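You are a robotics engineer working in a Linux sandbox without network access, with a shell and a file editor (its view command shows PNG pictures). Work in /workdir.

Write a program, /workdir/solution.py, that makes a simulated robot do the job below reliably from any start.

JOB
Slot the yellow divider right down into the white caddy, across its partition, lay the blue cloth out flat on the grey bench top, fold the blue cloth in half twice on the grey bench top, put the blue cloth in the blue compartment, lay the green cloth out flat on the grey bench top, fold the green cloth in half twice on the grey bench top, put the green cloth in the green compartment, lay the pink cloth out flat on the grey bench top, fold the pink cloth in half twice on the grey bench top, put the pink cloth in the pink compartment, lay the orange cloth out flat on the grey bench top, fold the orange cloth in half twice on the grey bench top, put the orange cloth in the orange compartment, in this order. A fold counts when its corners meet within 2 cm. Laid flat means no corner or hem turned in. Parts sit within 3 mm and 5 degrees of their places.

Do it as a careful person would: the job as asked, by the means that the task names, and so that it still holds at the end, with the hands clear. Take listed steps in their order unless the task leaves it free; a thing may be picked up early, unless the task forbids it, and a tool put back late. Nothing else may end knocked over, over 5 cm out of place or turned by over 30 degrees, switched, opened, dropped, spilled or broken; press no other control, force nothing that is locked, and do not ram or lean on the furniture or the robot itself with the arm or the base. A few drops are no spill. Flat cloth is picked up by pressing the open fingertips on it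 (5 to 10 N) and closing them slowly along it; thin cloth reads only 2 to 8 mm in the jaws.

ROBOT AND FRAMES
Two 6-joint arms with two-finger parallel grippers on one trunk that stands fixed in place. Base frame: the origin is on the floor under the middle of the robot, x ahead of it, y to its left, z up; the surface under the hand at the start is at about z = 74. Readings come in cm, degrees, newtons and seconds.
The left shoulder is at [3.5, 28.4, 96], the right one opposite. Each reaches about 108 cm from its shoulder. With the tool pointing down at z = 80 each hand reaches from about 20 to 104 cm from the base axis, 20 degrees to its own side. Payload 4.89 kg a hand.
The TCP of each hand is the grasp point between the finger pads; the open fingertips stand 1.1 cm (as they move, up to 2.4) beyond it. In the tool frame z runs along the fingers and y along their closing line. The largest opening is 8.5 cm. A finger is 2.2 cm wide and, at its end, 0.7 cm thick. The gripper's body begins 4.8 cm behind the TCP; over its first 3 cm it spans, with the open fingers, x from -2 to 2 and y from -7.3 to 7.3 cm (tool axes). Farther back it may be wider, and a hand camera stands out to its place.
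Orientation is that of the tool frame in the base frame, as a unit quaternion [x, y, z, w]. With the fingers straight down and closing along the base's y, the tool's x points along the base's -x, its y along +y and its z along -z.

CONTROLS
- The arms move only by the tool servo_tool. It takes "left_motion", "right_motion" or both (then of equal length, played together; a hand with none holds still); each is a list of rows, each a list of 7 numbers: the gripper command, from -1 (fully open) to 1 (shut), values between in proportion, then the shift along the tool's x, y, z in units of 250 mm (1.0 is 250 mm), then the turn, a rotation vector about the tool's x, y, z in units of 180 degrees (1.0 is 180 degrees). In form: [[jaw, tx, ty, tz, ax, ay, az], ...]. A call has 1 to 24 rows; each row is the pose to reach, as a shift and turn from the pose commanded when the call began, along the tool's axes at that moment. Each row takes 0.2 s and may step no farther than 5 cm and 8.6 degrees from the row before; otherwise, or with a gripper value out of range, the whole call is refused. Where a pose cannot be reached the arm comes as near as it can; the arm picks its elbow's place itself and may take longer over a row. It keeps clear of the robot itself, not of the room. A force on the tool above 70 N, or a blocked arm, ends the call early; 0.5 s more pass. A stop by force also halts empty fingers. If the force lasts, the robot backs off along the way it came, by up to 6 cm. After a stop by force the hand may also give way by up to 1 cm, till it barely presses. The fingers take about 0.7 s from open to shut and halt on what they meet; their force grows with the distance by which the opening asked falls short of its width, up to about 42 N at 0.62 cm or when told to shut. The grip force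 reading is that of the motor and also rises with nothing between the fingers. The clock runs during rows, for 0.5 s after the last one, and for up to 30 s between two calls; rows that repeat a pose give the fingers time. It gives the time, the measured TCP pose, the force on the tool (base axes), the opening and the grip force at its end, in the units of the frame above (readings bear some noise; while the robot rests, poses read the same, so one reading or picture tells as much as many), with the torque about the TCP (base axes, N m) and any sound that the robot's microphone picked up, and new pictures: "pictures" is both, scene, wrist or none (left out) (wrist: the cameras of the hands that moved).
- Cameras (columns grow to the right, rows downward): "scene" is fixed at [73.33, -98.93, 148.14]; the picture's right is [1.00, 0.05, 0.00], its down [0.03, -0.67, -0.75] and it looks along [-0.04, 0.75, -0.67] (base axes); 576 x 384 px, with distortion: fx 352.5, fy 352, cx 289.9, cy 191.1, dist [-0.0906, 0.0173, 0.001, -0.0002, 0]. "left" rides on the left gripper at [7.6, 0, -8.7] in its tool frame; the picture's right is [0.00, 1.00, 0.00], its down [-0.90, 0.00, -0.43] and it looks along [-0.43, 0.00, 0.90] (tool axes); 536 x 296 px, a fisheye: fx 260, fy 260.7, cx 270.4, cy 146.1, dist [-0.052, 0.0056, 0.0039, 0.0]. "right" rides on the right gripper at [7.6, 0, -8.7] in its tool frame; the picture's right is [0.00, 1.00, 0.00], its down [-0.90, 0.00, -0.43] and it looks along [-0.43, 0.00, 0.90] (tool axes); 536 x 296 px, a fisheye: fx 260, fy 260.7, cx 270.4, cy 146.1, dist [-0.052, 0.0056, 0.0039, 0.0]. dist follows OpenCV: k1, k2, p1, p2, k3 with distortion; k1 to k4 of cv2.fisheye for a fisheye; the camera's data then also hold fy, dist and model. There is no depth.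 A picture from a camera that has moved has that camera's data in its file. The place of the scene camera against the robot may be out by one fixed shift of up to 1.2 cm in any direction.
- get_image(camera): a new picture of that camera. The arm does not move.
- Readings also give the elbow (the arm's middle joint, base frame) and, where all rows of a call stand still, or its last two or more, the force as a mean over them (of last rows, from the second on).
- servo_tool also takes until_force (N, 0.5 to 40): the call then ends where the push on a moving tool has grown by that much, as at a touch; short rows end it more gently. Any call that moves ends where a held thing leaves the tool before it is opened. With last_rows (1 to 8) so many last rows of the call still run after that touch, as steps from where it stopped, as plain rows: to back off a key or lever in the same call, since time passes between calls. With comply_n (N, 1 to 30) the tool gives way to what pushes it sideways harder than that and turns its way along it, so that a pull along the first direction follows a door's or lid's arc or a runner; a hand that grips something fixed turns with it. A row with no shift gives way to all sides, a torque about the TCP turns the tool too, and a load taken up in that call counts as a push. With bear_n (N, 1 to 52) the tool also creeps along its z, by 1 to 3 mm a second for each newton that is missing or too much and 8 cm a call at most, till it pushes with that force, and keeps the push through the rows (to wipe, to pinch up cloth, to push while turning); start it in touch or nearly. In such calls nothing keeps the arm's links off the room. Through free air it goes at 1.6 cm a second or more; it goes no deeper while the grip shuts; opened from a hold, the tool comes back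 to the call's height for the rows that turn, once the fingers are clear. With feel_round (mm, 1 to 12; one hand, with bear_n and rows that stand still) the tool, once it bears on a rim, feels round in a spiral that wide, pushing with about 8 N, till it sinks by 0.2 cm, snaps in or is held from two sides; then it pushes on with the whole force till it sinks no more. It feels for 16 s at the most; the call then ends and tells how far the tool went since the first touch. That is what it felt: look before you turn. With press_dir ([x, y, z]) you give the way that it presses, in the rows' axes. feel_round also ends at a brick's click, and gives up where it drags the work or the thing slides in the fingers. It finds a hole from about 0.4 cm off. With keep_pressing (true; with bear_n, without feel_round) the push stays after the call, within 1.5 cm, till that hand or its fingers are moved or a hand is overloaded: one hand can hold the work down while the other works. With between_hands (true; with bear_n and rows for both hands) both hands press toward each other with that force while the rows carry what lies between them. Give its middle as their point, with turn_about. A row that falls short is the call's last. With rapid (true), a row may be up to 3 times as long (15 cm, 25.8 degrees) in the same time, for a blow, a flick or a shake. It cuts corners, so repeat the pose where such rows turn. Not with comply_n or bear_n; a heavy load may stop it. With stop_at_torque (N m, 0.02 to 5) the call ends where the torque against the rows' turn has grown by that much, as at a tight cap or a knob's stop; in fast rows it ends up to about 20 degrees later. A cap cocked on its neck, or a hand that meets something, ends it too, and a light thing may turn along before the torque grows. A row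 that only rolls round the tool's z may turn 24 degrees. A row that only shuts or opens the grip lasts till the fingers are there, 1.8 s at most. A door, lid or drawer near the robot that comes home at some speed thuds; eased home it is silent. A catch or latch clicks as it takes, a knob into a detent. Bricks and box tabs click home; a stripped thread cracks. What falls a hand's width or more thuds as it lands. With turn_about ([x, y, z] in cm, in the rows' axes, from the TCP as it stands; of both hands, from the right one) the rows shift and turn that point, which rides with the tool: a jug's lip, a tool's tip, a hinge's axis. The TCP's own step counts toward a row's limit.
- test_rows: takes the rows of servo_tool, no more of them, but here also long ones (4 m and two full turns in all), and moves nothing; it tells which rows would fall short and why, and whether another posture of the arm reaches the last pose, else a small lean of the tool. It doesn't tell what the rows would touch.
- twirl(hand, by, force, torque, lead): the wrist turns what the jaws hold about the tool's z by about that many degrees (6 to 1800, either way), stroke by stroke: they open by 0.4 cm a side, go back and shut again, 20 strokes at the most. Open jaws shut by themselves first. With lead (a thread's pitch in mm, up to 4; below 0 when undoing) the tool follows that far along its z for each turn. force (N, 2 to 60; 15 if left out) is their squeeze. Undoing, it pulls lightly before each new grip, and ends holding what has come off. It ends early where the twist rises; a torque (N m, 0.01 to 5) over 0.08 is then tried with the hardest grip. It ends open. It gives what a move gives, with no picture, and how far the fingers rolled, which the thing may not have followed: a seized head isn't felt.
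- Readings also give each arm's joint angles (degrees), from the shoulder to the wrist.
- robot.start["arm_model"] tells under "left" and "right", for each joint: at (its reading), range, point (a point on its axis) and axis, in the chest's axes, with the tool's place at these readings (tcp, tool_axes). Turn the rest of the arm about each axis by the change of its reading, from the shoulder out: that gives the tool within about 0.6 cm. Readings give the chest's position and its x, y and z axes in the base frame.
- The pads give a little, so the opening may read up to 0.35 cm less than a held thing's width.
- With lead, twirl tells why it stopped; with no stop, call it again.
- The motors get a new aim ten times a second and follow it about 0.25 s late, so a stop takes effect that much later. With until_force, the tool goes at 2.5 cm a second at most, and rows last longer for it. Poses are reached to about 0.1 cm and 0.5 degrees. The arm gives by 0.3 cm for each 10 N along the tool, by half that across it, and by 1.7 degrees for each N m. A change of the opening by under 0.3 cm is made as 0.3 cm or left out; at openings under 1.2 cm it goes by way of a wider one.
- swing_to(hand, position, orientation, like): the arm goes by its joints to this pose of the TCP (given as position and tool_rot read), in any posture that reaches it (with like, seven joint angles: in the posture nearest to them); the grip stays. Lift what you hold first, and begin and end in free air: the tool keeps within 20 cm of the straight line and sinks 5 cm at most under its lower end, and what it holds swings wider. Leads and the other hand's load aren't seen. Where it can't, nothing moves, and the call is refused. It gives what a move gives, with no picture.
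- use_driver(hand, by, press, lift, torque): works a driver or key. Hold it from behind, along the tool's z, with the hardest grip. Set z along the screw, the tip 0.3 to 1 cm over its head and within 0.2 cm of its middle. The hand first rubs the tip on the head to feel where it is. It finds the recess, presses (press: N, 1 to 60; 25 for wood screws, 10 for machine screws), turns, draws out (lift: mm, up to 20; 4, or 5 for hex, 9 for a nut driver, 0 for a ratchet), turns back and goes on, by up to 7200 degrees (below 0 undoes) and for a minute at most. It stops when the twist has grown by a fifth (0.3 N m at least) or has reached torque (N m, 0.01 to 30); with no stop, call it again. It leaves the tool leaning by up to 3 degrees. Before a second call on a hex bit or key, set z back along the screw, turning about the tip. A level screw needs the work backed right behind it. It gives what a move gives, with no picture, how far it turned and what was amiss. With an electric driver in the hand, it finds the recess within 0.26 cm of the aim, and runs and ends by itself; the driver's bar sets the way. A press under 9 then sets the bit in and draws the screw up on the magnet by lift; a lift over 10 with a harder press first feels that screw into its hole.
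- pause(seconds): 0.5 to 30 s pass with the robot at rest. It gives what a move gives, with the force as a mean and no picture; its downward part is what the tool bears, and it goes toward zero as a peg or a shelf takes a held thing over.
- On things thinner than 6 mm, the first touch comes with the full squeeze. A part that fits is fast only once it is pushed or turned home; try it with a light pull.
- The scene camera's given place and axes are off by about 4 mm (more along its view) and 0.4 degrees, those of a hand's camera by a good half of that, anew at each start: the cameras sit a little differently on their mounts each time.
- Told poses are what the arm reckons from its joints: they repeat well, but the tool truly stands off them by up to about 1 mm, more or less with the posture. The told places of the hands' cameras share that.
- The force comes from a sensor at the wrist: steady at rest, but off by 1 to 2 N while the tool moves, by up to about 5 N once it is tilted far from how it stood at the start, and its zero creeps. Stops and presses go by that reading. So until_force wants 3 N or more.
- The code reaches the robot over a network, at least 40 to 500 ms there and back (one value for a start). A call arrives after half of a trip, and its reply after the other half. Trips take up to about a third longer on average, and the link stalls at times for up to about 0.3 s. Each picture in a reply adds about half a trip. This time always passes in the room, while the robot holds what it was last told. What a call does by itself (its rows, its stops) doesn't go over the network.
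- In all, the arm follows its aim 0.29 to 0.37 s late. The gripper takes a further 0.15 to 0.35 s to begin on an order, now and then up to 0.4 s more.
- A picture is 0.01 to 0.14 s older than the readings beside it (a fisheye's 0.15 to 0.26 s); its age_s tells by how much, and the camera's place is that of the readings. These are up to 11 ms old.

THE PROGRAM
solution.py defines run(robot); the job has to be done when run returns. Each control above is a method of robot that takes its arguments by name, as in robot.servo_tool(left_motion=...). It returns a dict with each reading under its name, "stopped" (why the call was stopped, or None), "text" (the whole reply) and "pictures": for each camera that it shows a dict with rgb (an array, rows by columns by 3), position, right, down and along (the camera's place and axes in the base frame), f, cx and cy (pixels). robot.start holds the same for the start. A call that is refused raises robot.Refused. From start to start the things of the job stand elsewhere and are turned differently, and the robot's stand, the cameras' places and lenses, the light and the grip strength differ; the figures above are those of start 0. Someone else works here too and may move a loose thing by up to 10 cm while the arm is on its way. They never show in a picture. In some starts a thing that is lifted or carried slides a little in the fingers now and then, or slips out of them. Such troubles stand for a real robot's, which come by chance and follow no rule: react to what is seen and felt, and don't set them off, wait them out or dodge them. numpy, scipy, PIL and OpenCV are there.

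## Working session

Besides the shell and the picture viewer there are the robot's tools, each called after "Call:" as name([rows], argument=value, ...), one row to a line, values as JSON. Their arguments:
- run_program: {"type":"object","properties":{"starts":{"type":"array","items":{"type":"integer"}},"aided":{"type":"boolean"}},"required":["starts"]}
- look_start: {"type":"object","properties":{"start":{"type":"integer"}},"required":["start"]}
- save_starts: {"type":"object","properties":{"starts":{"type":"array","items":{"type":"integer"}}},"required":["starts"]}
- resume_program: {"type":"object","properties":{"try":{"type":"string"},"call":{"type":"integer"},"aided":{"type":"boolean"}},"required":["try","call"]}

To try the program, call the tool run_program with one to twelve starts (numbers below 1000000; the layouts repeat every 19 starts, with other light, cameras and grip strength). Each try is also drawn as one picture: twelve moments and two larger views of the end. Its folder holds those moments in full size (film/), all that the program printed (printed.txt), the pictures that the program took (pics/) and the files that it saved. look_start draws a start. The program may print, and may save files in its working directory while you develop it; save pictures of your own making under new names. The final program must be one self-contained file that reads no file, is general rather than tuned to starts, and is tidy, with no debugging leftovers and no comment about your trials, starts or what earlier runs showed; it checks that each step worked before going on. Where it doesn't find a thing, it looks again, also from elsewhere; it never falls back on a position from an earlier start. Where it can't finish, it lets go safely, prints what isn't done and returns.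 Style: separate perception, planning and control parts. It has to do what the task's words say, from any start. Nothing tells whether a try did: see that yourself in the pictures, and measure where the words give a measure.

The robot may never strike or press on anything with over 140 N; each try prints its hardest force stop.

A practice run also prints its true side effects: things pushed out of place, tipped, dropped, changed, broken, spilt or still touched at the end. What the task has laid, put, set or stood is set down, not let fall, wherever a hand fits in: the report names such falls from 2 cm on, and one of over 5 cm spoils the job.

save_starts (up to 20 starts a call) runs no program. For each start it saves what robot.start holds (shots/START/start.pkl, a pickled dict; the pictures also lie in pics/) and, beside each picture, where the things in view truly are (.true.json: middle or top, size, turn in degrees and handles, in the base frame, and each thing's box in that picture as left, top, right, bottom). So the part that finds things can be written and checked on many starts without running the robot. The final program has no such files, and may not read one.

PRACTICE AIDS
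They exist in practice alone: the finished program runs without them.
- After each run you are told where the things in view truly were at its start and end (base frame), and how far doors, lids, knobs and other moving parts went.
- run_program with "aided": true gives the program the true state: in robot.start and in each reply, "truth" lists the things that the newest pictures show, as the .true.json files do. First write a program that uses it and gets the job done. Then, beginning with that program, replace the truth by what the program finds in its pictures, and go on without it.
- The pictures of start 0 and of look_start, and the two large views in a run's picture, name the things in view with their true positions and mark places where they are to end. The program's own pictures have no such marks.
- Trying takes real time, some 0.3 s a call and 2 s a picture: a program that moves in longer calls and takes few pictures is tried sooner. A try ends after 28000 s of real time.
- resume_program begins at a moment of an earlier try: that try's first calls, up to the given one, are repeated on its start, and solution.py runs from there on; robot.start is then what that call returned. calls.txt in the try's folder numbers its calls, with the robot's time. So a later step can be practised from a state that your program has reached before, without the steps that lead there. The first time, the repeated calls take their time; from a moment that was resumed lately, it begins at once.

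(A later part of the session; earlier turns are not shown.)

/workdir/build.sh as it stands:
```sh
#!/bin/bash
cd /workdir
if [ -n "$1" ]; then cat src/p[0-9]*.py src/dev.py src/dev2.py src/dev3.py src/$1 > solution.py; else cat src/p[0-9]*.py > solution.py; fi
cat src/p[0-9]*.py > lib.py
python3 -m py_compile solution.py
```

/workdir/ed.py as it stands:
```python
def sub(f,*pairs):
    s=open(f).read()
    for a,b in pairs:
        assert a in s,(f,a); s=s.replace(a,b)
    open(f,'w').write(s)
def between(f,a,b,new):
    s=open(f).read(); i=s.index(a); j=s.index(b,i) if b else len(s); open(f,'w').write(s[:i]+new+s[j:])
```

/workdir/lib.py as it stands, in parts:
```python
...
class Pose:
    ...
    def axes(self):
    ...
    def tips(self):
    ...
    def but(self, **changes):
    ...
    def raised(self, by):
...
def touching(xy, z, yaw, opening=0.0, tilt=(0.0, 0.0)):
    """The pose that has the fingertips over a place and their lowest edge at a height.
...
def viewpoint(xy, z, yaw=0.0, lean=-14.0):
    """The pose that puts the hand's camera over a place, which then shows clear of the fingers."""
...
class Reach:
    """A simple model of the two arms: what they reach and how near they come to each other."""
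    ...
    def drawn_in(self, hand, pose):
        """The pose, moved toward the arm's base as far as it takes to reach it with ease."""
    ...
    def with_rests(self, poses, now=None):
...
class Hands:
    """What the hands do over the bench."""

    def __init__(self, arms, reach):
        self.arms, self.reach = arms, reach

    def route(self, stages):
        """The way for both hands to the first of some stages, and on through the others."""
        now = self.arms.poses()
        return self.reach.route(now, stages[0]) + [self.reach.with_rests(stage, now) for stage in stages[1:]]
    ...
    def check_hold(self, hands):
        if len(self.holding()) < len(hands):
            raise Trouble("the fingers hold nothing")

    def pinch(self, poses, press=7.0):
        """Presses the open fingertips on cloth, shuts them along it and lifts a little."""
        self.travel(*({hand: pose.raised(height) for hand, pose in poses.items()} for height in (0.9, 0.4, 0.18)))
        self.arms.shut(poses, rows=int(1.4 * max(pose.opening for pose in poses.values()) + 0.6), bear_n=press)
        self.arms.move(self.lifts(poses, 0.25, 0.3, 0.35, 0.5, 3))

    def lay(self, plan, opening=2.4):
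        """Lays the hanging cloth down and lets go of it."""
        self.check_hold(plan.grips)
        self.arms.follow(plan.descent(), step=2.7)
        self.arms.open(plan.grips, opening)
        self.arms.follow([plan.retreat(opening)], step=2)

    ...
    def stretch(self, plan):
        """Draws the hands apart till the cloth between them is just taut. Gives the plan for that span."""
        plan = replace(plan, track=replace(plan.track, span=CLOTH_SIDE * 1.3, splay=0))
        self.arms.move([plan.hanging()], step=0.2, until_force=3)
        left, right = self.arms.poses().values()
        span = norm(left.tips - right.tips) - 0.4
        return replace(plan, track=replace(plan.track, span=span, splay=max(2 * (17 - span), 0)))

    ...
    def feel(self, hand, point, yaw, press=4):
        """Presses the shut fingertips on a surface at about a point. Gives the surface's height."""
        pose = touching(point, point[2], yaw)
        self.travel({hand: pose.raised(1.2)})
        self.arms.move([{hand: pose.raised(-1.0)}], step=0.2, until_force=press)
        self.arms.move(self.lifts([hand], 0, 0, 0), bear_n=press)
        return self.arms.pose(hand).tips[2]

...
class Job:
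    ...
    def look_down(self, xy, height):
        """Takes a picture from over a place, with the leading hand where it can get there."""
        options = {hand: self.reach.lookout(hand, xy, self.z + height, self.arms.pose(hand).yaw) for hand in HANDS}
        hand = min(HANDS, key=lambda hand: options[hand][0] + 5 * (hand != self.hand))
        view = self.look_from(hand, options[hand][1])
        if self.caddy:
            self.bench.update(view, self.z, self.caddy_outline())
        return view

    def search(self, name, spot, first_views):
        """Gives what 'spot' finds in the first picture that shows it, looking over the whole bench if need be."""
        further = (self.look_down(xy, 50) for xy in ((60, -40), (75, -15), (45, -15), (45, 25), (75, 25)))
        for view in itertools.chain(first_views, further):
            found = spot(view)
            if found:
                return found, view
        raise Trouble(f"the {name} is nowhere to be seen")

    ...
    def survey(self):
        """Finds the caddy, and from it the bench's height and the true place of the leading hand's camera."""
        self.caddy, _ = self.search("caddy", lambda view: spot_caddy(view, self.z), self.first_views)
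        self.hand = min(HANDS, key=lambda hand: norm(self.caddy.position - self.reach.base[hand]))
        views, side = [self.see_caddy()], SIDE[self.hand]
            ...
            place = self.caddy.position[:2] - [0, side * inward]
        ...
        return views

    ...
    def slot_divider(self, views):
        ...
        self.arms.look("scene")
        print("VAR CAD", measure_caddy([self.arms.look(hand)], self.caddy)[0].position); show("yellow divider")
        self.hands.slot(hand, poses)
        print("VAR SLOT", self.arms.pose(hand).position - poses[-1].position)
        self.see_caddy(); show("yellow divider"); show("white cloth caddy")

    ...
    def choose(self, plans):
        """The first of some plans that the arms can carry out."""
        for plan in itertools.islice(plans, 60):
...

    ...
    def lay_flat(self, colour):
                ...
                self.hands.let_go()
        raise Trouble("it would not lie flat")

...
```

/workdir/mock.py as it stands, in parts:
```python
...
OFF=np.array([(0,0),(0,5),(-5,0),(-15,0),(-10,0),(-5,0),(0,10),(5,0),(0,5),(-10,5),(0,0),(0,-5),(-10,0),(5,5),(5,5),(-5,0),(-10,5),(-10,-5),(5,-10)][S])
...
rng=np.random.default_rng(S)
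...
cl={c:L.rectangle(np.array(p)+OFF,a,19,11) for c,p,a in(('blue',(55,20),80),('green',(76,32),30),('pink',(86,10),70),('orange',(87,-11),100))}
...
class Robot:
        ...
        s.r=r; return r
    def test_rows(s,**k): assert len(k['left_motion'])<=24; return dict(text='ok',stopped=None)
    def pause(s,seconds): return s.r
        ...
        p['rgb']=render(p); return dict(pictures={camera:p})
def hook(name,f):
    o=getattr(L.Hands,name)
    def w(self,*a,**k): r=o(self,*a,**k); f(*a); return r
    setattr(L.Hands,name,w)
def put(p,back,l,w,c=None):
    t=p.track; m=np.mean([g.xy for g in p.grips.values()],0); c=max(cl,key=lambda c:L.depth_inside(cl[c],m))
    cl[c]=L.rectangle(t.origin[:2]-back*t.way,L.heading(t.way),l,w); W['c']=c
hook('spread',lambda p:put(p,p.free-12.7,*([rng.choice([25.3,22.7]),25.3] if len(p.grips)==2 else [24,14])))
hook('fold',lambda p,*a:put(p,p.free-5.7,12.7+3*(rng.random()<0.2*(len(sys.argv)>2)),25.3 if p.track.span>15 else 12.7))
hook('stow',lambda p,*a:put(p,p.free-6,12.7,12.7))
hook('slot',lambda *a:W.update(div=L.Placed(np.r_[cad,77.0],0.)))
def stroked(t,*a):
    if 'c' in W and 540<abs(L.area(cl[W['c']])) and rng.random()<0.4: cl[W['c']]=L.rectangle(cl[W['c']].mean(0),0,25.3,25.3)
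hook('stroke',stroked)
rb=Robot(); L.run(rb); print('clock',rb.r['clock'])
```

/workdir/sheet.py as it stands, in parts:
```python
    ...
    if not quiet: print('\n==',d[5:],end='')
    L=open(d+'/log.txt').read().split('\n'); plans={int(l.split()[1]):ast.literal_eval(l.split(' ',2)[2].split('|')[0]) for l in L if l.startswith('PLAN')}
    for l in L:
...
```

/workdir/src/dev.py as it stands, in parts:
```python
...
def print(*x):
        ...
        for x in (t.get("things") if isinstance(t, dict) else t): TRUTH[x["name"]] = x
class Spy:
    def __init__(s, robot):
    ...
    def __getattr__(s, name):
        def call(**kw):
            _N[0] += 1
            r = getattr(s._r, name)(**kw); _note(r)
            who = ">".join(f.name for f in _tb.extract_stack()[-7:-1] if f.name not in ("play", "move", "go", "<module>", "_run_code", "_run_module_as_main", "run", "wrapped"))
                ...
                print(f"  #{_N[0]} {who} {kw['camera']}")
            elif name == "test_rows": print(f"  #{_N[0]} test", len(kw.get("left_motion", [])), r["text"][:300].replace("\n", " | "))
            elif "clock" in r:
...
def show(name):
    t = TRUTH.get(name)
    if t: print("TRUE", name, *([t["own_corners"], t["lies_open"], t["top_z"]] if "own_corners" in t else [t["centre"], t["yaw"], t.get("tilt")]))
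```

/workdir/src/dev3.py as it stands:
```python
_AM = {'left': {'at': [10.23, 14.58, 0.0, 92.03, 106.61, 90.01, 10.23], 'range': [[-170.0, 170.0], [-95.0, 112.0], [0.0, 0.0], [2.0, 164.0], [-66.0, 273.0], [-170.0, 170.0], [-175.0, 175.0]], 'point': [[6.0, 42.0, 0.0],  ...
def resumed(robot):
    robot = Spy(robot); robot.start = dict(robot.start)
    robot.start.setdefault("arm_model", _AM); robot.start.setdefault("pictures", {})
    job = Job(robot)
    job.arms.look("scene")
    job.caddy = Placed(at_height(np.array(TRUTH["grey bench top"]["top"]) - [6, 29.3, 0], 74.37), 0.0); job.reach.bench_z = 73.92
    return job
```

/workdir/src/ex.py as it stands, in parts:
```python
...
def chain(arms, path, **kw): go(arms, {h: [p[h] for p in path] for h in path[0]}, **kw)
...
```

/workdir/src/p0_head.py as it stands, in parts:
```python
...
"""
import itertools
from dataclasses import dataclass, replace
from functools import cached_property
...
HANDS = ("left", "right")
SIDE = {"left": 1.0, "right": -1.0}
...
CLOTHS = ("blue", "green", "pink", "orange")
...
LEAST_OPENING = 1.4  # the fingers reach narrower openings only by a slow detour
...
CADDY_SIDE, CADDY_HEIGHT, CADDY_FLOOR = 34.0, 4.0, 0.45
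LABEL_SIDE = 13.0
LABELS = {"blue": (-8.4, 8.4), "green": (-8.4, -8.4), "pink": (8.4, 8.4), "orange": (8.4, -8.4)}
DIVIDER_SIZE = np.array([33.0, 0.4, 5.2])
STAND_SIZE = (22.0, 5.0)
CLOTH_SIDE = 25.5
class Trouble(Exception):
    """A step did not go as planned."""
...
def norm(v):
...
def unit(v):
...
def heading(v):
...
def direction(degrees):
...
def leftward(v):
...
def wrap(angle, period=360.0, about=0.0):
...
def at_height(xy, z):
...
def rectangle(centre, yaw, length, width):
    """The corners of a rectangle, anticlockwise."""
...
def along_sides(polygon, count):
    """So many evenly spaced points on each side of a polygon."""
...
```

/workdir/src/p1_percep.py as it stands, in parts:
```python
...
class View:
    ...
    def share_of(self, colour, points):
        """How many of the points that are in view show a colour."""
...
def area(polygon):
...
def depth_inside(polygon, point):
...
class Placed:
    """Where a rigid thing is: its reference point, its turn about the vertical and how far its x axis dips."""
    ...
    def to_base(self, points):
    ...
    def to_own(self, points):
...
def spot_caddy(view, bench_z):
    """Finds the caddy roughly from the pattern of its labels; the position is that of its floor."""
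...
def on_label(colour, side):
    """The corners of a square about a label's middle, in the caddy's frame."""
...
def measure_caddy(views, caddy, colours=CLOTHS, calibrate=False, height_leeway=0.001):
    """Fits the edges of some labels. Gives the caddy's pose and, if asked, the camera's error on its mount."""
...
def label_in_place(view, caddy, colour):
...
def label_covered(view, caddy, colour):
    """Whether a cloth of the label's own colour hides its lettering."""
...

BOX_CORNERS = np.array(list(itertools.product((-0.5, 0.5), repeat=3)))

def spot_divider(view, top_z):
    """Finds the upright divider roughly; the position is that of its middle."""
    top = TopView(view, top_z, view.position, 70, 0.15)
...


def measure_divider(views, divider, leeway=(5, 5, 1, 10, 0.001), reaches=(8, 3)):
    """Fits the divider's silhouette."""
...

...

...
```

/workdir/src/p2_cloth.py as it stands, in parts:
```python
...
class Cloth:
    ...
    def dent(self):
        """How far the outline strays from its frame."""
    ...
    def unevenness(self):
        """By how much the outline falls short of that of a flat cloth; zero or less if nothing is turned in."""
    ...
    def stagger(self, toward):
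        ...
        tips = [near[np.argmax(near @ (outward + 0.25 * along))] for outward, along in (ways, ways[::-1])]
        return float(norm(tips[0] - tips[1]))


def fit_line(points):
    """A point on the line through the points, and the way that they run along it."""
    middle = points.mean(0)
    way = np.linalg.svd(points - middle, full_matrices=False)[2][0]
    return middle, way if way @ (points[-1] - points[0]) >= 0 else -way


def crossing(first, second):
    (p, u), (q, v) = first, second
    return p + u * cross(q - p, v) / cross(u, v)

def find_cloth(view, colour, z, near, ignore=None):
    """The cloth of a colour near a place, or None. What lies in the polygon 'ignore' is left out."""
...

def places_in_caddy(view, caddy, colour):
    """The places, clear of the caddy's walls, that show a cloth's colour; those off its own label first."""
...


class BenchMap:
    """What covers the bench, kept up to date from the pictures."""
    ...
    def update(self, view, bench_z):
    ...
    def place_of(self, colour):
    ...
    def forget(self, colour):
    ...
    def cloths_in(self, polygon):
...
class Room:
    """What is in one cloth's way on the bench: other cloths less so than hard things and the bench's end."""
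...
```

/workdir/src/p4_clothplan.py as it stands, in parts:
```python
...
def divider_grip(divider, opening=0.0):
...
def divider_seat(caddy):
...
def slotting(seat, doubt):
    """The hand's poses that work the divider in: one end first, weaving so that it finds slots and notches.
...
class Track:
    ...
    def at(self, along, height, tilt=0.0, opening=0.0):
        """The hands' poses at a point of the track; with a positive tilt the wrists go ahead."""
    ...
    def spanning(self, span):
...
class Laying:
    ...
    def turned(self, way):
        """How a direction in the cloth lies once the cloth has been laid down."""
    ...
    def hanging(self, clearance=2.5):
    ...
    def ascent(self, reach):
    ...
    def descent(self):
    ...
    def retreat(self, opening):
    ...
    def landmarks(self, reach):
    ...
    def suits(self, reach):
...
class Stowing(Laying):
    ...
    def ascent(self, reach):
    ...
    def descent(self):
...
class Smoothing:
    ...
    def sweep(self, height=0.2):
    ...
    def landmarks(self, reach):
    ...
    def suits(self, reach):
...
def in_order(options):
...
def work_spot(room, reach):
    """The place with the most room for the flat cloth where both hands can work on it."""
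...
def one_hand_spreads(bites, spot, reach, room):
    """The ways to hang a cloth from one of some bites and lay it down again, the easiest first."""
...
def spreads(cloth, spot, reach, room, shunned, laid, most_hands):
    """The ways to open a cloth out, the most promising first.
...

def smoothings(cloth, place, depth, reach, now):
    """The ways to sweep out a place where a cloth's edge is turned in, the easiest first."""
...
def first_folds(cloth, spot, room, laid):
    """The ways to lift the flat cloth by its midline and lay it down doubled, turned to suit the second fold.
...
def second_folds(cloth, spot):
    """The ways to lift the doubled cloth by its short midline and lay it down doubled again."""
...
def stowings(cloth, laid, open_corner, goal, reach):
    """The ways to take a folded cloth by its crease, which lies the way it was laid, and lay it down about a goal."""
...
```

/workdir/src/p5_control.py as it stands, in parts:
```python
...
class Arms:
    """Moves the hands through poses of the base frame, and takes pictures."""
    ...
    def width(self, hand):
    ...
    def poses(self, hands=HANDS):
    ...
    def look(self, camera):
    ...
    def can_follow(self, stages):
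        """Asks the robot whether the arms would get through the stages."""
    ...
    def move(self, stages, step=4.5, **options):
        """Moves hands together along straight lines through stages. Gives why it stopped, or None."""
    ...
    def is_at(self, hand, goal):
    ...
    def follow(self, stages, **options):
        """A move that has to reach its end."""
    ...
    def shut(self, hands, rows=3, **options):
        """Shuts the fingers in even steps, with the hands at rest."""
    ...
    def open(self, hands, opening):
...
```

```bash
cd /workdir && grep -h "VAR DIV\|VAR CAD" runs/015_*/log.txt | cut -c1-100 | paste - - - ; cat > src/p6_hands.py <<'EOF'
class Hands:
    """What the hands do over the bench."""

    def __init__(self, arms, reach):
        self.arms, self.reach = arms, reach

    def route(self, *stages):
        """The way to the first of some stages and on through the others; a hand that has no part in them rests."""
        now = self.arms.poses()
        route = self.reach.route(now, stages[0]) + [self.reach.with_rests(stage, now) for stage in stages[1:]]
        moving = [hand for hand in HANDS
                  if hand in stages[0] or not all(self.arms.is_at(hand, stage[hand]) for stage in route)]
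        return [{hand: stage[hand] for hand in moving} for stage in route]

    def travel(self, *stages):
        self.arms.follow(self.route(*stages))

    def choose(self, plans):
        """The first of some plans that the arms can carry out."""
        for plan in itertools.islice((plan for plan in plans if plan.suits(self.reach)), 40):
            if self.arms.can_follow(self.route(*plan.landmarks(self.reach))):
                return plan
        raise Trouble("the arms cannot get at it")

    def lifts(self, hands, *heights):
        return [{hand: now.raised(height) for hand, now in self.arms.poses(hands).items()} for height in heights]

    def holding(self, least=0.02):
        return [hand for hand in HANDS if self.arms.opening[hand] == 0 and self.arms.width(hand) > least]

    def check_hold(self, hands, least=0.02):
        if len(self.holding(least)) < len(hands):
            raise Trouble("the fingers hold nothing")

    def feel(self, hand, point, yaw, above=1.2, press=4):
        """Presses the shut fingertips on a surface at about a point. Gives the surface's height."""
        pose = touching(point, point[2], yaw)
        self.travel({hand: pose.raised(above)})
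        self.arms.move([{hand: pose.raised(-1.0)}], step=0.25, until_force=press)
        self.arms.move(self.lifts([hand], 0, 0, 0), bear_n=press)
        return self.arms.pose(hand).tips[2]

    # ---- the divider ----

    def take(self, hand, grip):
        self.arms.follow([{hand: grip}], step=0.5, until_force=8)
        self.arms.shut([hand])
        self.check_hold([hand])

    def carry(self, hand, goal):
        """Lifts what a hand holds straight up to a goal's height, and takes it there."""
        self.arms.follow([{hand: self.arms.pose(hand).at(z=goal.position[2])}, {hand: goal}, {hand: goal}], step=2)
        self.check_hold([hand])

    def slot(self, hand, seat):
        """Works the held divider down toward its seat. Gives how far above it the divider has stopped."""
        for doubt in (0, 0.5, 1):
            first, *poses = slotting(seat, doubt)
            self.carry(hand, first)
            self.arms.move([{hand: pose} for pose in poses], step=0.3, until_force=18)
            proud = self.arms.pose(hand).position[2] - divider_grip(seat).position[2]
            if proud < 0.5:
                break
        return proud

    def put_back(self, hand, grip):
        self.carry(hand, grip.raised(7))
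        self.arms.move([{hand: grip}], step=0.4, until_force=6)

    # ---- cloth ----

    def pinch(self, poses):
        """Presses the open fingertips on cloth, shuts them along it and lifts a little."""
        self.travel(*({hand: pose.raised(height) for hand, pose in poses.items()} for height in (0.9, 0.4, 0.18)))
        self.arms.shut(poses, rows=int(1.4 * max(pose.opening for pose in poses.values()) + 0.6), bear_n=7)
        self.arms.move(self.lifts(poses, 0.25, 0.3, 0.35, 0.5, 3))
        self.check_hold(poses, 0.12)

    def lay(self, plan, opening=2.4):
        """Lays the hanging cloth down and lets go of it."""
        self.check_hold(plan.grips)
        self.arms.follow(plan.descent(), step=2.7)
        self.arms.open(plan.grips, opening)
        self.arms.move([plan.retreat(opening)], step=2)

    def spread(self, plan):
        """Lifts a cloth till it hangs free, and lays it down along the plan's track."""
        self.pinch(plan.grips)
        self.arms.follow(plan.ascent(self.reach), step=4)
        self.lay(self.stretch(plan) if len(plan.grips) == 2 else plan, 1.5)

    def stretch(self, plan):
        """Draws the hands apart till the cloth between them is just taut. Gives the plan for that span."""
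        widest = replace(plan, track=plan.track.spanning(1.3 * CLOTH_SIDE))
        self.arms.move([widest.hanging()], step=0.2, until_force=3)
        left, right = self.arms.poses().values()
        return replace(plan, track=plan.track.spanning(norm(left.tips - right.tips) - 0.4))

    def smooth(self, plan):
        """Pins a cloth with one hand and sweeps over its edge with the other."""
        self.travel(*(plan.start(height) for height in (1.2, 0.6, 0.3)))
        (hand, pin), = plan.pin.items()
        self.arms.move(self.lifts([hand], 0, 0), bear_n=10, press_dir=(-pin.axes[2]).tolist(), keep_pressing=True)
        start, end = plan.sweep()
        self.arms.move([start, start, end], step=0.8, bear_n=3)

    def fold(self, plan):
        self.pinch(plan.grips)
        self.arms.follow(plan.ascent(self.reach), step=2.7)
        self.lay(plan)

    def clamp(self, crease):
        """Takes a folded cloth by its crease: one finger stands on the cloth, the other scrapes the crease up to it.

        Jaws that stay wide hold a hollow loop, which the inner layers would slide out of; they grip again, tilted.
        """
        self.travel(*(crease.at(2.25, height, 5, 4.5) for height in (1.5, 0.6, 0.2)))
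        openings = 4.5, 4.5, *np.linspace(4.5, LEAST_OPENING, 7)
        self.arms.move([crease.at(opening / 2, 0.2, 5, opening) for opening in openings], bear_n=5)
        for tilt, next_tilt in ((5, 32), (32, -25), (-25, 15), (15, None)):
            self.arms.move([crease.at(0.3, 0.2, tilt)] * 3)
            self.arms.move([crease.at(0.3, 0.4, tilt), crease.at(0, 1.5, tilt)])
            if next_tilt is None or not self.holding(0.62):
                break
            self.arms.move([crease.at(0.3, 0.3, tilt)])
            self.arms.open(crease.yaws, 2.4)
            self.arms.move([crease.at(0.3, 0.25, next_tilt, opening) for opening in (2.4, 1.9, LEAST_OPENING)])
        self.check_hold(crease.yaws, 0.12)

    def let_go(self, spot):
        """Opens and clears the hands. A cloth that hangs from them is first laid down about a spot."""
        held = self.arms.poses(self.holding())
        if any(pose.tips[2] > spot[2] + 5 for pose in held.values()):
            shift = spot - np.mean([pose.tips for pose in held.values()], 0)
            self.arms.move(self.route({hand: pose.at(pose.xy + shift[:2] - [7, 0]) for hand, pose in held.items()},
                                      {hand: pose.but(position=pose.position + shift + [9, 0, 2])
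                                       for hand, pose in held.items()}), step=2.7)
        self.arms.open(HANDS, 3.0)
        self.arms.move([{hand: self.reach.drawn_in(hand, now.raised(8)) for hand, now in self.arms.poses().items()}])


class Lookout:
    """Takes the hands' cameras to where they are needed, and keeps what they have shown."""

    def __init__(self, hands):
        self.hands, self.arms, self.reach = hands, hands.arms, hands.reach
        self.bench = BenchMap()
        self.caddy = None
        self.bare_labels = set(CLOTHS)
        self.hand = "right"  # the leading hand, which is the one on the caddy's side

    @property
    def z(self):
        return self.reach.bench_z

    def look_from(self, hand, pose):
        pose = self.reach.drawn_in(hand, pose)
        self.arms.move(self.hands.route({hand: pose}, {hand: pose}))
        return self.arms.look(hand)

    def look_down(self, xy, height):
        """Takes a picture from over a place, with the leading hand where it can get there."""
        options = {hand: self.reach.lookout(hand, xy, self.z + height, self.arms.pose(hand).yaw) for hand in HANDS}
        hand = min(HANDS, key=lambda hand: options[hand][0] + 5 * (hand != self.hand))
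        if options[hand][1] is None:
            raise Trouble("no hand can look there")
        view = self.look_from(hand, options[hand][1])
        if self.caddy:
            self.bench.update(view, self.z)
        return view

    def search(self, name, spot, first_views):
        """Gives what 'spot' finds in the first picture that shows it, looking over the whole bench if need be."""
        further = (self.look_down(xy, 50) for xy in ((60, -40), (75, -15), (45, -15), (45, 25), (75, 25)))
        for view in itertools.chain(first_views, further):
            found = spot(view)
            if found:
                return found, view
        raise Trouble(f"the {name} is nowhere to be seen")

    def note_caddy(self, caddy):
        self.caddy = caddy
        self.bench.solids["caddy"] = rectangle(caddy.position, caddy.yaw, CADDY_SIDE + 2, CADDY_SIDE + 2)

    def see_caddy(self):
        caddy, view = self.search("caddy", lambda view: spot_caddy(view, self.z),
                                  [self.look_down(self.caddy.position[:2], 42)])
        if self.bare_labels:
            self.note_caddy(measure_caddy([view], caddy, self.bare_labels)[0])
        elif norm(caddy.position - self.caddy.position) > 1.5:
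            self.note_caddy(caddy)
        return view

    def survey(self):
        """Finds the caddy, and from it the bench's height and the true place of the leading hand's camera."""
        self.note_caddy(self.search("caddy", lambda view: spot_caddy(view, self.z), [self.arms.look("scene")])[0])
        self.hand = min(HANDS, key=lambda hand: norm(self.caddy.position - self.reach.base[hand]))
        views, side = [self.see_caddy()], SIDE[self.hand]
        for inward, height, yaw, lean in ((8, 32, 90, -22), (0, 20, 0, -18), (-4, 30, -90, -22), (34, 30, -90, 8)):
            place = self.caddy.position[:2] - [0, side * inward]
            views.append(self.look_from(self.hand, viewpoint(place, self.z + height, -side * yaw, lean)))
        caddy, _ = measure_caddy(views, self.caddy, calibrate=True, height_leeway=5)
        floor = self.hands.feel(self.hand, caddy.to_base([*LABELS["blue"], 0]), 0.0)
        caddy, self.arms.mount_error[self.hand] = measure_caddy(
            views, Placed(at_height(caddy.position, floor), caddy.yaw), calibrate=True)
        self.note_caddy(caddy)
        self.reach.bench_z = floor - CADDY_FLOOR
        return views

    def see_divider(self):
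        """Measures the caddy, and the divider in its stand."""
        views = self.survey()
        divider, _ = self.search("upright divider", lambda view: spot_divider(view, self.z + 5.8), views)
        divider = measure_divider(views, replace(divider, yaw=wrap(divider.yaw, 180)))
        self.bench.solids["stand"] = rectangle(divider.position, divider.yaw, *STAND_SIZE)
        return divider

    def see_cloth(self, colour, height, thickness, near=None):
        """Looks at a cloth, from elsewhere if need be, till its whole outline shows. None if it isn't on the bench."""
        elsewhere = [(55, 0), (75, 25), (75, -25), (50, 35)]
        cloth = None
        for _ in range(7):
            near = self.bench.place_of(colour) if near is None else near
            if near is None and not elsewhere:
                break
            near = elsewhere.pop(0) if near is None else near
            cloth = find_cloth(self.look_down(near, height), colour, self.z + thickness, near, self.bench.solids["caddy"])
            if cloth and cloth.whole:
                break
            near, height = cloth and cloth.middle, min(height + 5, 55)
        return cloth


EOF
cat > src/p7_job.py <<'EOF'
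# ======================================================================================
# The job
# ======================================================================================

class Step:
    def __init__(self, lookout):
        self.lookout, self.hands, self.arms, self.reach = lookout, lookout.hands, lookout.arms, lookout.reach


class DividerStep(Step):
    """Takes the divider from its stand and slots it into the caddy."""

    name = "slotting the divider into the caddy"

    def do(self):
        divider = None
        for _ in range(5):
            try:
                self.carry_in(divider or self.lookout.see_divider())
            except Trouble as trouble:
                print(f"The divider needs another go: {trouble}.")
            divider = self.feel_in_slot() if self.lookout.caddy else None
            if divider and abs(divider_seat(self.lookout.caddy).to_own(divider.to_base(DIVIDER_ENDS))[:, 2]).max() < 0.3:
                return
        raise Trouble("the divider would not go home")

    def holds(self, view):
        return divider_in_place(view, divider_seat(self.lookout.caddy))

    def carry_in(self, divider):
        """Carries the divider into its slot, or back to where it stood if it doesn't go in."""
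        hand, caddy = self.lookout.hand, self.lookout.caddy
        if not divider_in_place(self.lookout.look_from(hand, divider_grip(divider, 3.0).raised(4)), divider):
            raise Trouble("it has been moved")
        try:
            self.hands.take(hand, divider_grip(divider, 3.0))
            self.hands.carry(hand, slotting(divider_seat(caddy), 0)[0])
            if norm(measure_caddy([self.arms.look(hand)], caddy)[0].position - caddy.position) > 0.6:
                raise Trouble("the caddy has been moved")
            if self.hands.slot(hand, divider_seat(caddy)) > 2.5:
                raise Trouble("it has not found its slot")
        except Trouble:
            if self.hands.holding():
                self.hands.put_back(hand, divider_grip(divider))
            raise
        finally:
            self.arms.open([hand], 3.0)

    def feel_in_slot(self):
        """The divider's pose, from a press on either end, if it stands in its slot. Otherwise None."""
        if not self.holds(self.lookout.see_caddy()):
            return None
        hand, seat = self.lookout.hand, divider_seat(self.lookout.caddy)
        tops = seat.to_base(DIVIDER_ENDS + [0, 0, DIVIDER_SIZE[2] / 2])
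        near, far = (self.hands.feel(hand, top, seat.yaw - 90 * SIDE[hand], CADDY_HEIGHT + 0.5) - top[2] for top in tops)
        return Placed(seat.to_base([0, 0, (near + far) / 2]), seat.yaw, heading([norm(tops[1] - tops[0]), near - far]))


class ClothStep(Step):
    """Lays a cloth out, folds it twice and puts it away. Where a part of that turns out badly, it starts afresh."""

    MOST_ATTEMPTS, MOST_MOVES = 7, 45
    PATIENCE = 4  # after so many fruitless spreads with two hands the cloth is hung from one corner

    def __init__(self, lookout, colour):
        super().__init__(lookout)
        self.colour = colour
        self.name = f"laying out, folding and putting away the {colour} cloth"
        self.moves = iter(range(self.MOST_MOVES))
        self.patience = self.PATIENCE
        self.leeway = 0.0  # how much of the checks' safety margin is given up
        self.near = None  # where the cloth was last laid down
        self.laid = np.zeros(2)  # the way that it was laid down
        self.shunned = []  # the places where pinching it is of no use
        self.swept = []  # the sides that have been smoothed since

    def do(self):
        for attempt in range(self.MOST_ATTEMPTS):
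            self.leeway = 0.07 * attempt
            try:
                return self.stow(*self.fold_again(self.fold(self.lay_flat())))
            except Trouble as trouble:
                self.recover(trouble)
        raise Trouble(f"the {self.colour} cloth went wrong time after time")

    def holds(self, view):
        return label_covered(view, self.lookout.caddy, self.colour)

    def recover(self, trouble):
        print(f"The {self.colour} cloth needs another go: {trouble}.")
        self.hands.let_go(self.spot())

    def room(self):
        return Room(self.lookout.bench, self.colour)

    def spot(self):
        return work_spot(self.room(), self.reach)

    def note_laid(self, spot, plan):
        self.lookout.bench.forget(self.colour)
        self.near, self.laid, self.shunned, self.swept = spot[:2], plan.track.way, [], []

    def see(self, height, thickness):
        cloth = self.lookout.see_cloth(self.colour, height, thickness, self.near)
        if cloth is None:
            raise Trouble("it is not on the bench")
        return cloth

    # ---- laying out ----

    def lay_flat(self):
        """Spreads and smooths the cloth till nothing is turned in. Gives the flat cloth."""
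        limit = -0.05
        for _ in self.moves:
            try:
                cloth = self.lookout.see_cloth(self.colour, 38 if self.near is None else 48, 0.15, self.near)
                if cloth is None:
                    self.take_out()
                    continue
                if cloth.opened > 0.8:
                    limit, self.patience = min(limit + 0.04, 0.4), self.PATIENCE
                    if cloth.unevenness() > (limit if self.swept else -0.25) and self.smooth(cloth):
                        continue
                    if cloth.unevenness() <= limit:
                        return cloth
                if not self.make_room():
                    self.spread(cloth, self.spot())
            except Trouble as trouble:
                self.recover(trouble)
        raise Trouble("it would not lie flat")

    def spread(self, cloth, spot):
        most_hands = 2 if self.patience > 0 else 1
        plan = self.hands.choose(spreads(cloth, spot, self.reach, self.room(), self.shunned, self.laid, most_hands))
        try:
            self.hands.spread(plan)
        except Trouble:
            missed = [hand for hand in plan.grips if hand not in self.hands.holding(0.12)]
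            self.shunned += [plan.grips[hand].xy for hand in missed or plan.grips]
            raise
        self.patience = self.patience - 1 if len(plan.grips) == 2 else self.PATIENCE
        self.note_laid(spot, plan)

    def smooth(self, cloth):
        """Sweeps out the side that needs it most. Gives whether there was one to be tried."""
        for outward, tucks in sides_to_smooth(cloth, self.laid, self.swept):
            self.swept.append(outward)
            for place, depth in tucks:
                self.hands.smooth(self.hands.choose(smoothings(cloth, place, depth, self.reach, self.arms.poses())))
            return True
        return False

    def make_room(self):
        """Lays another cloth aside if it lies where this one is to be laid out. Gives whether there was one."""
        spot = self.spot()
        for colour in set(self.lookout.bench.cloths_in(rectangle(spot, 0, CLOTH_SIDE, CLOTH_SIDE))) - {self.colour}:
            other = ClothStep(self.lookout, colour)
            cloth = other.see(42, 0.15)
            plans = (plan for beyond in (25, 21, 17)
                     for plan in spreads(cloth, spot + [beyond, 0, 0], self.reach, other.room(), [], other.laid, 1))
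            self.hands.spread(self.hands.choose(plans))
            self.lookout.look_down(spot[:2] + [15, 0], 48)
            return True
        return False

    def take_out(self):
        """Takes the cloth out of the caddy and lays it on the bench."""
        view, spot = self.lookout.see_caddy(), self.spot()
        caddy = self.lookout.caddy
        for place in places_in_caddy(view, caddy, self.colour):
            if all(norm(place[:2] - tried) > 2 for tried in self.shunned):
                self.shunned.append(place[:2])
                bites = [(place, direction(caddy.yaw + by), direction(caddy.yaw + by + 90)) for by in (0, 90)]
                plan = self.hands.choose(one_hand_spreads(bites, spot, self.reach, self.room()))
                self.hands.spread(plan)
                self.lookout.bare_labels.add(self.colour)
                return self.note_laid(spot, plan)
        raise Trouble("it is nowhere to be seen")

    # ---- folding and putting away ----

    def fold(self, flat):
        spot = self.spot()
        plan = self.hands.choose(first_folds(flat, spot, self.room(), self.laid))
        self.hands.fold(plan)
        self.note_laid(spot, plan)
        cloth = self.see(42, 0.4)
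        self.shunned = [corner for corner in cloth.frame if (corner - cloth.middle) @ self.laid > 0]
        if cloth.first_fold_error(self.laid) > self.leeway:
            raise Trouble("the corners of the first fold don't meet")
        return cloth

    def fold_again(self, doubled):
        """Gives the folded cloth and the direction of the corner where its four own corners lie."""
        spot = self.spot()
        plan = self.hands.choose(second_folds(doubled, spot))
        self.hands.fold(plan)
        open_corner = -unit(plan.turned(self.laid) + plan.track.way)
        self.note_laid(spot, plan)
        cloth = self.see(30, 0.7)
        self.shunned = [corner for corner in cloth.frame if unit(corner - cloth.middle) @ open_corner < 0.7]
        self.patience = 0
        if cloth.second_fold_error(open_corner) > self.leeway:
            raise Trouble("the corners of the second fold don't meet")
        return cloth, open_corner

    def stow(self, cloth, open_corner):
        caddy = self.lookout.caddy
        goal = Placed(caddy.to_base([*LABELS[self.colour], 0]), caddy.yaw)
        plan = self.hands.choose(stowings(cloth, self.laid, open_corner, goal, self.reach))
        self.hands.clamp(plan.crease)
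        self.arms.follow(plan.ascent(self.reach), step=2.7)
        if not label_in_place(self.arms.look(*plan.grips), caddy, self.colour):
            self.hands.let_go(self.spot())
            self.lookout.see_caddy()
            raise Trouble("the caddy has been moved")
        self.hands.lay(plan)
        self.lookout.bench.forget(self.colour)
        self.lookout.bare_labels.discard(self.colour)
        view = self.lookout.look_down(goal.position[:2], 30)
        if stowing_error(view, caddy, self.colour, plan.turned(open_corner)) > 2 * self.leeway:
            self.take_out()
            raise Trouble("it did not stay folded in its compartment")


def run(robot):
    lookout = Lookout(Hands(Arms(robot), Reach(robot.start)))
    steps = [DividerStep(lookout)] + [ClothStep(lookout, colour) for colour in CLOTHS]
    done = []
    try:
        for step in steps:
            step.do()
            done.append(step)
        view = lookout.see_caddy()
        done = [step for step in steps if step.holds(view)]
    except Trouble as trouble:
        print(f"Giving up: {trouble}.")
    with contextlib.suppress(Trouble):
        lookout.hands.travel(lookout.reach.with_rests({}, lookout.arms.poses()))
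    undone = [step.name for step in steps if step not in done]
    print("Not done: " + "; ".join(undone) + "." if undone else "The job is done.")
EOF
cat > /tmp/ed3.py <<'EOF'
from ed import *
sub('src/p0_head.py',('import itertools\n','import contextlib\nimport itertools\n'))
sub('src/p1_percep.py',('''def measure_divider(''','''def divider_in_place(view, divider):
    crest = np.linspace(*DIVIDER_ENDS, 40) + [0, 0, DIVIDER_SIZE[2] / 2]
    return max(view.share_of("yellow", divider.to_base(crest + [0, aside, 0])) for aside in (-0.3, 0, 0.3)) > 0.6


def measure_divider('''),
('BOX_CORNERS = np','DIVIDER_ENDS = np.array([[-13.0, 0.0, 0.0], [13.0, 0.0, 0.0]])\nBOX_CORNERS = np'))
sub('src/p2_cloth.py',('''        return float(norm(tips[0] - tips[1]))
''','''        return float(norm(tips[0] - tips[1]))

    def first_fold_error(self, crease):
        """By how much the outline falls short of that of a well doubled cloth; zero or less if the corners meet."""
        stagger = max(self.stagger(sense * leftward(crease) - crease) for sense in (1, -1))
        widths, lengths = np.sort(self.sides).reshape(2, 2)
        return max(lengths[1] - CLOTH_SIDE - 0.65, CLOTH_SIDE - 1.5 - lengths[0], widths[1] - CLOTH_SIDE / 2 - 0.75,
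                   stagger - 1.4, self.dent() - 1.3)

    def second_fold_error(self, open_corner):
        """The same for a cloth that is folded twice."""
        return max(self.sides.max() - CLOTH_SIDE / 2 - 0.42, self.stagger(open_corner) - 1.5, self.dent() - 1.2)
'''),
('''def places_in_caddy(''','''def stowing_error(view, caddy, colour, open_corner):
    """By how much a cloth falls short of lying folded within its compartment. Its outline takes in its label."""
    middle = caddy.to_base([*LABELS[colour], 0.3])
    cloth = find_cloth(view, colour, middle[2], middle)
    if cloth is None or not label_covered(view, caddy, colour):
        return np.inf
    farthest = abs(caddy.to_own(at_height(cloth.outline, middle[2]))[:, :2] - LABELS[colour]).max()
    return max(farthest - 9.2, cloth.sides.max() - 14.8, cloth.stagger(open_corner) - 1.4)


def places_in_caddy('''))
sub('src/p4_clothplan.py',('''def smoothings(''','''def sides_to_smooth(cloth, laid, swept):
    """The sides that are worth sweeping out, with their tucks. The hem that was held last comes first, and twice."""
    sides = list(cloth.tucks())
    options = []
    if len(swept) < 3 and all(depth < 6 for _, tucks in sides for _, depth in tucks):
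        for outward, tucks in sides:
            held = outward @ laid > 0.7
            tucks = [(place, depth) for place, depth in tucks if depth > (0.45 if held and not swept else 0.7)]
            if tucks and sum(outward @ way > 0.7 for way in swept) < 1 + held:
                options.append((-sum(depth for _, depth in tucks) - held * (0.5 if swept else 20), (outward, tucks)))
    return in_order(options)


def smoothings('''))
EOF
PYTHONPATH=. python3 /tmp/ed3.py; ./build.sh
```

```text
VAR DIV [ 64.31 -20.85  77.29] -0.0 [ 64.14 -41.86  74.37] 0.04	VAR DIV 1.0	VAR CAD [ 64.13 -41.87  74.37]
VAR DIV [ 64.14 -16.03  77.3 ] 0.05 [ 63.96 -37.02  74.37] 0.05	VAR DIV 1.0	VAR CAD [ 63.95 -36.99  74.37]
VAR DIV [ 59.25 -20.76  77.3 ] -0.06 [ 59.09 -41.8   74.36] -0.01	VAR DIV 1.0	VAR CAD [ 59.03 -41.76  74.36]
VAR DIV [ 54.25 -20.89  77.31] 0.01 [ 54.07 -41.86  74.39] 0.03	VAR DIV 1.0	VAR CAD [ 54.05 -41.82  74.39]
VAR DIV [ 64.34 -25.86  77.31] 0.22 [ 64.26 -46.9   74.4 ] 0.21	VAR DIV 1.0	VAR CAD [ 64.21 -46.89  74.4 ]
VAR DIV [ 69.24 -16.05  77.22] -0.13 [ 69.03 -37.1   74.34] -0.08	VAR DIV 1.0	VAR CAD [ 68.99 -37.1   74.34]
```

```bash
cd /workdir && cat > src/dev2.py <<'EOF'
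def dist(name):
    t = TRUTH.get(name + " cloth")
    if not t or "own_corners" not in t: return "?"
    c = np.array(t["own_corners"]); return f"{[round(float(norm(c[i, :2] - c[j, :2])), 1) for i, j in ((0, 1), (1, 2), (2, 3), (3, 0), (0, 2), (1, 3))]} {(c[:, 2] - 74).round(1)} {t['lies_open']} top{round(t['top_z'] - 74, 1)}".replace(",", "")
def _after(cls, name, f):
    o = getattr(cls, name)
    def wrapped(self, *a, **k):
        r = None
        try: r = o(self, *a, **k); return r
        finally: f(self, r, *a)
    setattr(cls, name, wrapped)
def _seen(self, c, colour, height, thickness, *a):
    head = "SEE", _N[0], colour, thickness, "|", f"t{self.arms.reply['clock']:.0f}"
    if c is None: print("VAR NOCLOTH")
    elif thickness < 0.3 and c.opened < 0.78: print(*head, round(c.opened, 2))
    else: print(*head, f"u{c.unevenness():.2f}" if thickness < 0.3 else f"{c.sides.round(1)} d{c.dent():.1f}", "| T", dist(colour))
_after(Lookout, "see_cloth", _seen)
_LOOK = [0]
_after(Arms, "look", lambda *a: _LOOK.__setitem__(0, _N[0]))
def _chosen(self, p, *a):
    if p is None: return
    f = lambda g: [(h[0], *[round(float(x), 1) for x in (*q.tips[:2], q.yaw, q.lean)]) for h, q in g.items()]
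    if isinstance(p, Smoothing): print("PLAN", _LOOK[0], repr(f(p.start(0))), "|", f"sw{heading(p.track.way):.0f}/{p.depth:.1f}")
    else: print("PLAN", _LOOK[0], repr(f(p.grips)), "|", len(p.grips), f"way{heading(p.track.way):.0f} ", f"t{p.tilt}" * (p.tilt not in (0, 40)), f"d{p.drag}" * (p.drag == 4))
_after(Hands, "choose", _chosen)
_after(Hands, "pinch", lambda self, r, poses: print("W", [self.arms.width(h) for h in poses]))
_after(Hands, "clamp", lambda self, r, c: print("W", [self.arms.width(h) for h in c.yaws]))
_after(Hands, "stretch", lambda self, r, p: r and print("SPAN", round(r.track.span)))
_after(Hands, "slot", lambda self, r, *a: print("VAR SLOT", r and round(r, 2), self.arms.reply["clock"]))
_after(DividerStep, "feel_in_slot", lambda self, r: (print("FELT", r and (r.position, round(r.dip, 2))), show("yellow divider")))
_after(Cloth, "first_fold_error", lambda self, r, w: print(f"E{r:.2f}"))
_after(Cloth, "second_fold_error", lambda self, r, w: print(f"E{r:.2f} st{self.stagger(w):.1f}"))
_se = stowing_error
def stowing_error(view, caddy, colour, w):
    r = _se(view, caddy, colour, w); print("SEE", _N[0], colour, 1.0, f"| E{r:.2f} | T", dist(colour)); return r
def label_in_place(view, caddy, colour):
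    print(f"L{view.share_of(colour, caddy.to_base(along_sides(on_label(colour, LABEL_SIDE - 1.6), 10))):.2f}"); return True
_run = run
def run(robot):
    try: _run(Spy(robot))
    except Stop: print("VAR STOP")
    except Exception: print("VAR", _tb.format_exc()[-700:])
EOF
cat > /tmp/ed4.py <<'EOF'
from ed import *
sub('src/dev.py',('class Spy:','class Stop(BaseException): pass\nCAP = [1800]\nclass Spy:'),('            _N[0] += 1\n','            if _time.time() - _T0 > CAP[0] and name == "test_rows": raise Stop\n            _N[0] += 1\n'))
between('src/dev3.py','def resumed',None,'''def resumed(robot):
    robot = Spy(robot); robot.start = dict(robot.start)
    robot.start.setdefault("arm_model", _AM)
    lo = Lookout(Hands(Arms(robot), Reach(robot.start))); lo.arms.look("scene")
    lo.note_caddy(Placed(at_height(np.array(TRUTH["grey bench top"]["top"]) - [6, 29.3, 0], 74.37), 0.0)); lo.reach.bench_z = 73.92
    lo.bench.solids["stand"] = rectangle(lo.caddy.position + [0, 21, 0], 0, *STAND_SIZE)
    return lo
''')
between('mock.py','def hook(name,f):',None,'''def hook(name,f):
    o=getattr(L.Hands,name)
    def w(self,*a,**k): r=o(self,*a,**k); f(*a); return r
    setattr(L.Hands,name,w)
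BAD=0.25*(len(sys.argv)>2)
def put(p,back,l,w,c=None):
    t=p.track; m=np.mean([g.xy for g in p.grips.values()],0); c=max(cl,key=lambda c:L.depth_inside(cl[c],m))
    cl[c]=L.rectangle(t.origin[:2]-back*t.way,L.heading(t.way),l,w); W['c']=c
    if BAD and c=='green' and 'p' not in W: W['p']=1; cl['pink']=L.rectangle(np.array([66,-3])+OFF,20,22,12)
def laid(p,*a):
    if isinstance(p,L.Stowing): put(p,p.free-6,12.7+4*(rng.random()<BAD),12.7)
    elif p.free<12: put(p,p.free-5.7,12.7+3*(rng.random()<BAD),25.3 if p.track.span>15 else 12.7)
    else: put(p,p.free-12.7,*([rng.choice([25.3,22.7]),25.3] if len(p.grips)==2 else [24,14]))
hook('lay',laid)
hook('slot',lambda *a:W.update(div=L.Placed(np.r_[cad,77.0],0.)))
def stroked(t,*a):
    if 'c' in W and 540<abs(L.area(cl[W['c']])) and rng.random()<0.3: cl[W['c']]=L.rectangle(cl[W['c']].mean(0),0,25.3,25.3)
hook('smooth',stroked)
rb=Robot(); L.run(rb); print('clock',rb.r['clock'])
''')
sub('sheet.py',("plans={int(l.split()[1]):ast.literal_eval(l.split(' ',2)[2].split('|')[0]) for l in L if l.startswith('PLAN')}","plans={}; [plans.setdefault(int(l.split()[1]),[]).extend(ast.literal_eval(l.split(' ',2)[2].split('|')[0])) for l in L if l.startswith('PLAN')]"))
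EOF
PYTHONPATH=. python3 /tmp/ed4.py; echo "CAP[0] = 1800" > src/cap.py; ./build.sh cap.py && time python3 mock.py 0 && grep -v '^  #' /tmp/mock/log.txt | sed 's/PLAN.*|/>/' | tr '\n' ' ' | sed 's/SEE/\n/g' | cut -c1-260 | head -40
```

```text
clock 199.3
VAR SLOT -0.4 59.1 FELT (array([ 64.  , -42.  ,  77.07]), 0.0) 
 38 blue 0.15 | t90 0.32 > 2 way0  t25  W [0.4, 0.4] SPAN 23 
 49 blue 0.15 | t119 u1.82 | T ? > sw-42/3.5 > sw12/2.6 > sw42/3.5 
 64 blue 0.15 | t156 u-0.73 | T ? > 2 way120  t35  W [0.4, 0.4] 
 74 blue 0.4 | t178 [25.1 12.6 25.1 12.6] d0.2 | T ? E-0.90 > 2 way-180    W [0.4, 0.4] 
 84 blue 0.7 | t199 [12.4 12.5 12.4 12.5] d0.2 | T ? E-0.69 st0.4 VAR , in wrapped     try: r = o(self, *a, **k); return r              ~^^^^^^^^^^^^^^^   File "/workdir/solution.py", line 1268, in choose     if self.arms.can_follow(self.route(*plan.landmarks(
real	0m3.242s
user	0m3.921s
sys	0m0.177s
```

```bash
cd /workdir && sed -i "s/assert len(k\['left_motion'\])<=24;/assert all(len(v)<=24 for v in k.values());/" mock.py && sed -i 's/len(kw.get("left_motion", \[\]))/max(map(len, kw.values()))/' src/dev.py && cat > ml.sh <<'EOF'
#!/bin/bash
grep -v '^  #' /tmp/mock/log.txt | sed 's/PLAN.*|/>/; s/W \[0.4.*//; s/| T ?//' | tr '\n' ' ' | tr -s ' ' | sed 's/SEE/\n/g' | cut -c1-${1:-200}
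EOF
chmod +x ml.sh; ./build.sh cap.py && for s in 0 3 7 17 18; do python3 mock.py $s; grep -v '^  #' /tmp/mock/log.txt | grep -i "another go\|giving\|done\|error" | sort | uniq -c; done; python3 mock.py 13 bad; ./ml.sh 150 | tail -42
```

```text
clock 655.6
      1 The job is done.
clock 530.7
      1 The job is done.
clock 854.1
      1 The job is done.
clock 659.7
      1 The job is done.
clock 655.8
      1 The job is done.
clock 656.7
 285 green 0.15 | t494 0.34 
 287 pink 0.15 | t496 0.4 The green cloth needs another go: the arms cannot get at it. 
 291 green 0.15 | t501 0.34 
 293 pink 0.15 | t503 0.4 The green cloth needs another go: the arms cannot get at it. 
 297 green 0.15 | t508 0.34 
 299 pink 0.15 | t510 0.4 The green cloth needs another go: the arms cannot get at it. 
 303 green 0.15 | t514 0.34 
 305 pink 0.15 | t516 0.4 The green cloth needs another go: the arms cannot get at it. 
 309 green 0.15 | t521 0.34 
 311 pink 0.15 | t523 0.4 The green cloth needs another go: the arms cannot get at it. 
 315 green 0.15 | t527 0.34 
 317 pink 0.15 | t529 0.4 The green cloth needs another go: the arms cannot get at it. 
 321 green 0.15 | t534 0.34 
 323 pink 0.15 | t536 0.4 The green cloth needs another go: the arms cannot get at it. 
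 327 green 0.15 | t540 0.34 
 329 pink 0.15 | t543 0.4 The green cloth needs another go: the arms cannot get at it. 
 333 green 0.15 | t547 0.34 
 335 pink 0.15 | t549 0.4 The green cloth needs another go: the arms cannot get at it. 
 339 green 0.15 | t554 0.34 
 341 pink 0.15 | t556 0.4 The green cloth needs another go: the arms cannot get at it. 
 345 green 0.15 | t560 0.34 
 347 pink 0.15 | t562 0.4 The green cloth needs another go: the arms cannot get at it. 
 351 green 0.15 | t567 0.34 
 353 pink 0.15 | t569 0.4 The green cloth needs another go: the arms cannot get at it. 
 357 green 0.15 | t574 0.34 
 359 pink 0.15 | t576 0.4 The green cloth needs another go: the arms cannot get at it. 
 363 green 0.15 | t580 0.34 
 365 pink 0.15 | t582 0.4 The green cloth needs another go: the arms cannot get at it. 
 369 green 0.15 | t587 0.34 
 371 pink 0.15 | t589 0.4 The green cloth needs another go: the arms cannot get at it. 
 375 green 0.15 | t593 0.34 
 377 pink 0.15 | t595 0.4 The green cloth needs another go: the arms cannot get at it. 
 381 green 0.15 | t600 0.34 
 383 pink 0.15 | t602 0.4 The green cloth needs another go: the arms cannot get at it. 
 387 green 0.15 | t606 0.34 
 389 pink 0.15 | t609 0.4 The green cloth needs another go: the arms cannot get at it. 
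 393 green 0.15 | t613 0.34 
 395 pink 0.15 | t615 0.4 The green cloth needs another go: the arms cannot get at it. 
 399 green 0.15 | t620 0.34 
 401 pink 0.15 | t622 0.4 The green cloth needs another go: the arms cannot get at it. 
 405 green 0.15 | t626 0.34 
 407 pink 0.15 | t628 0.4 The green cloth needs another go: the arms cannot get at it. The green cloth needs another go: it would not lie flat. The gr
```

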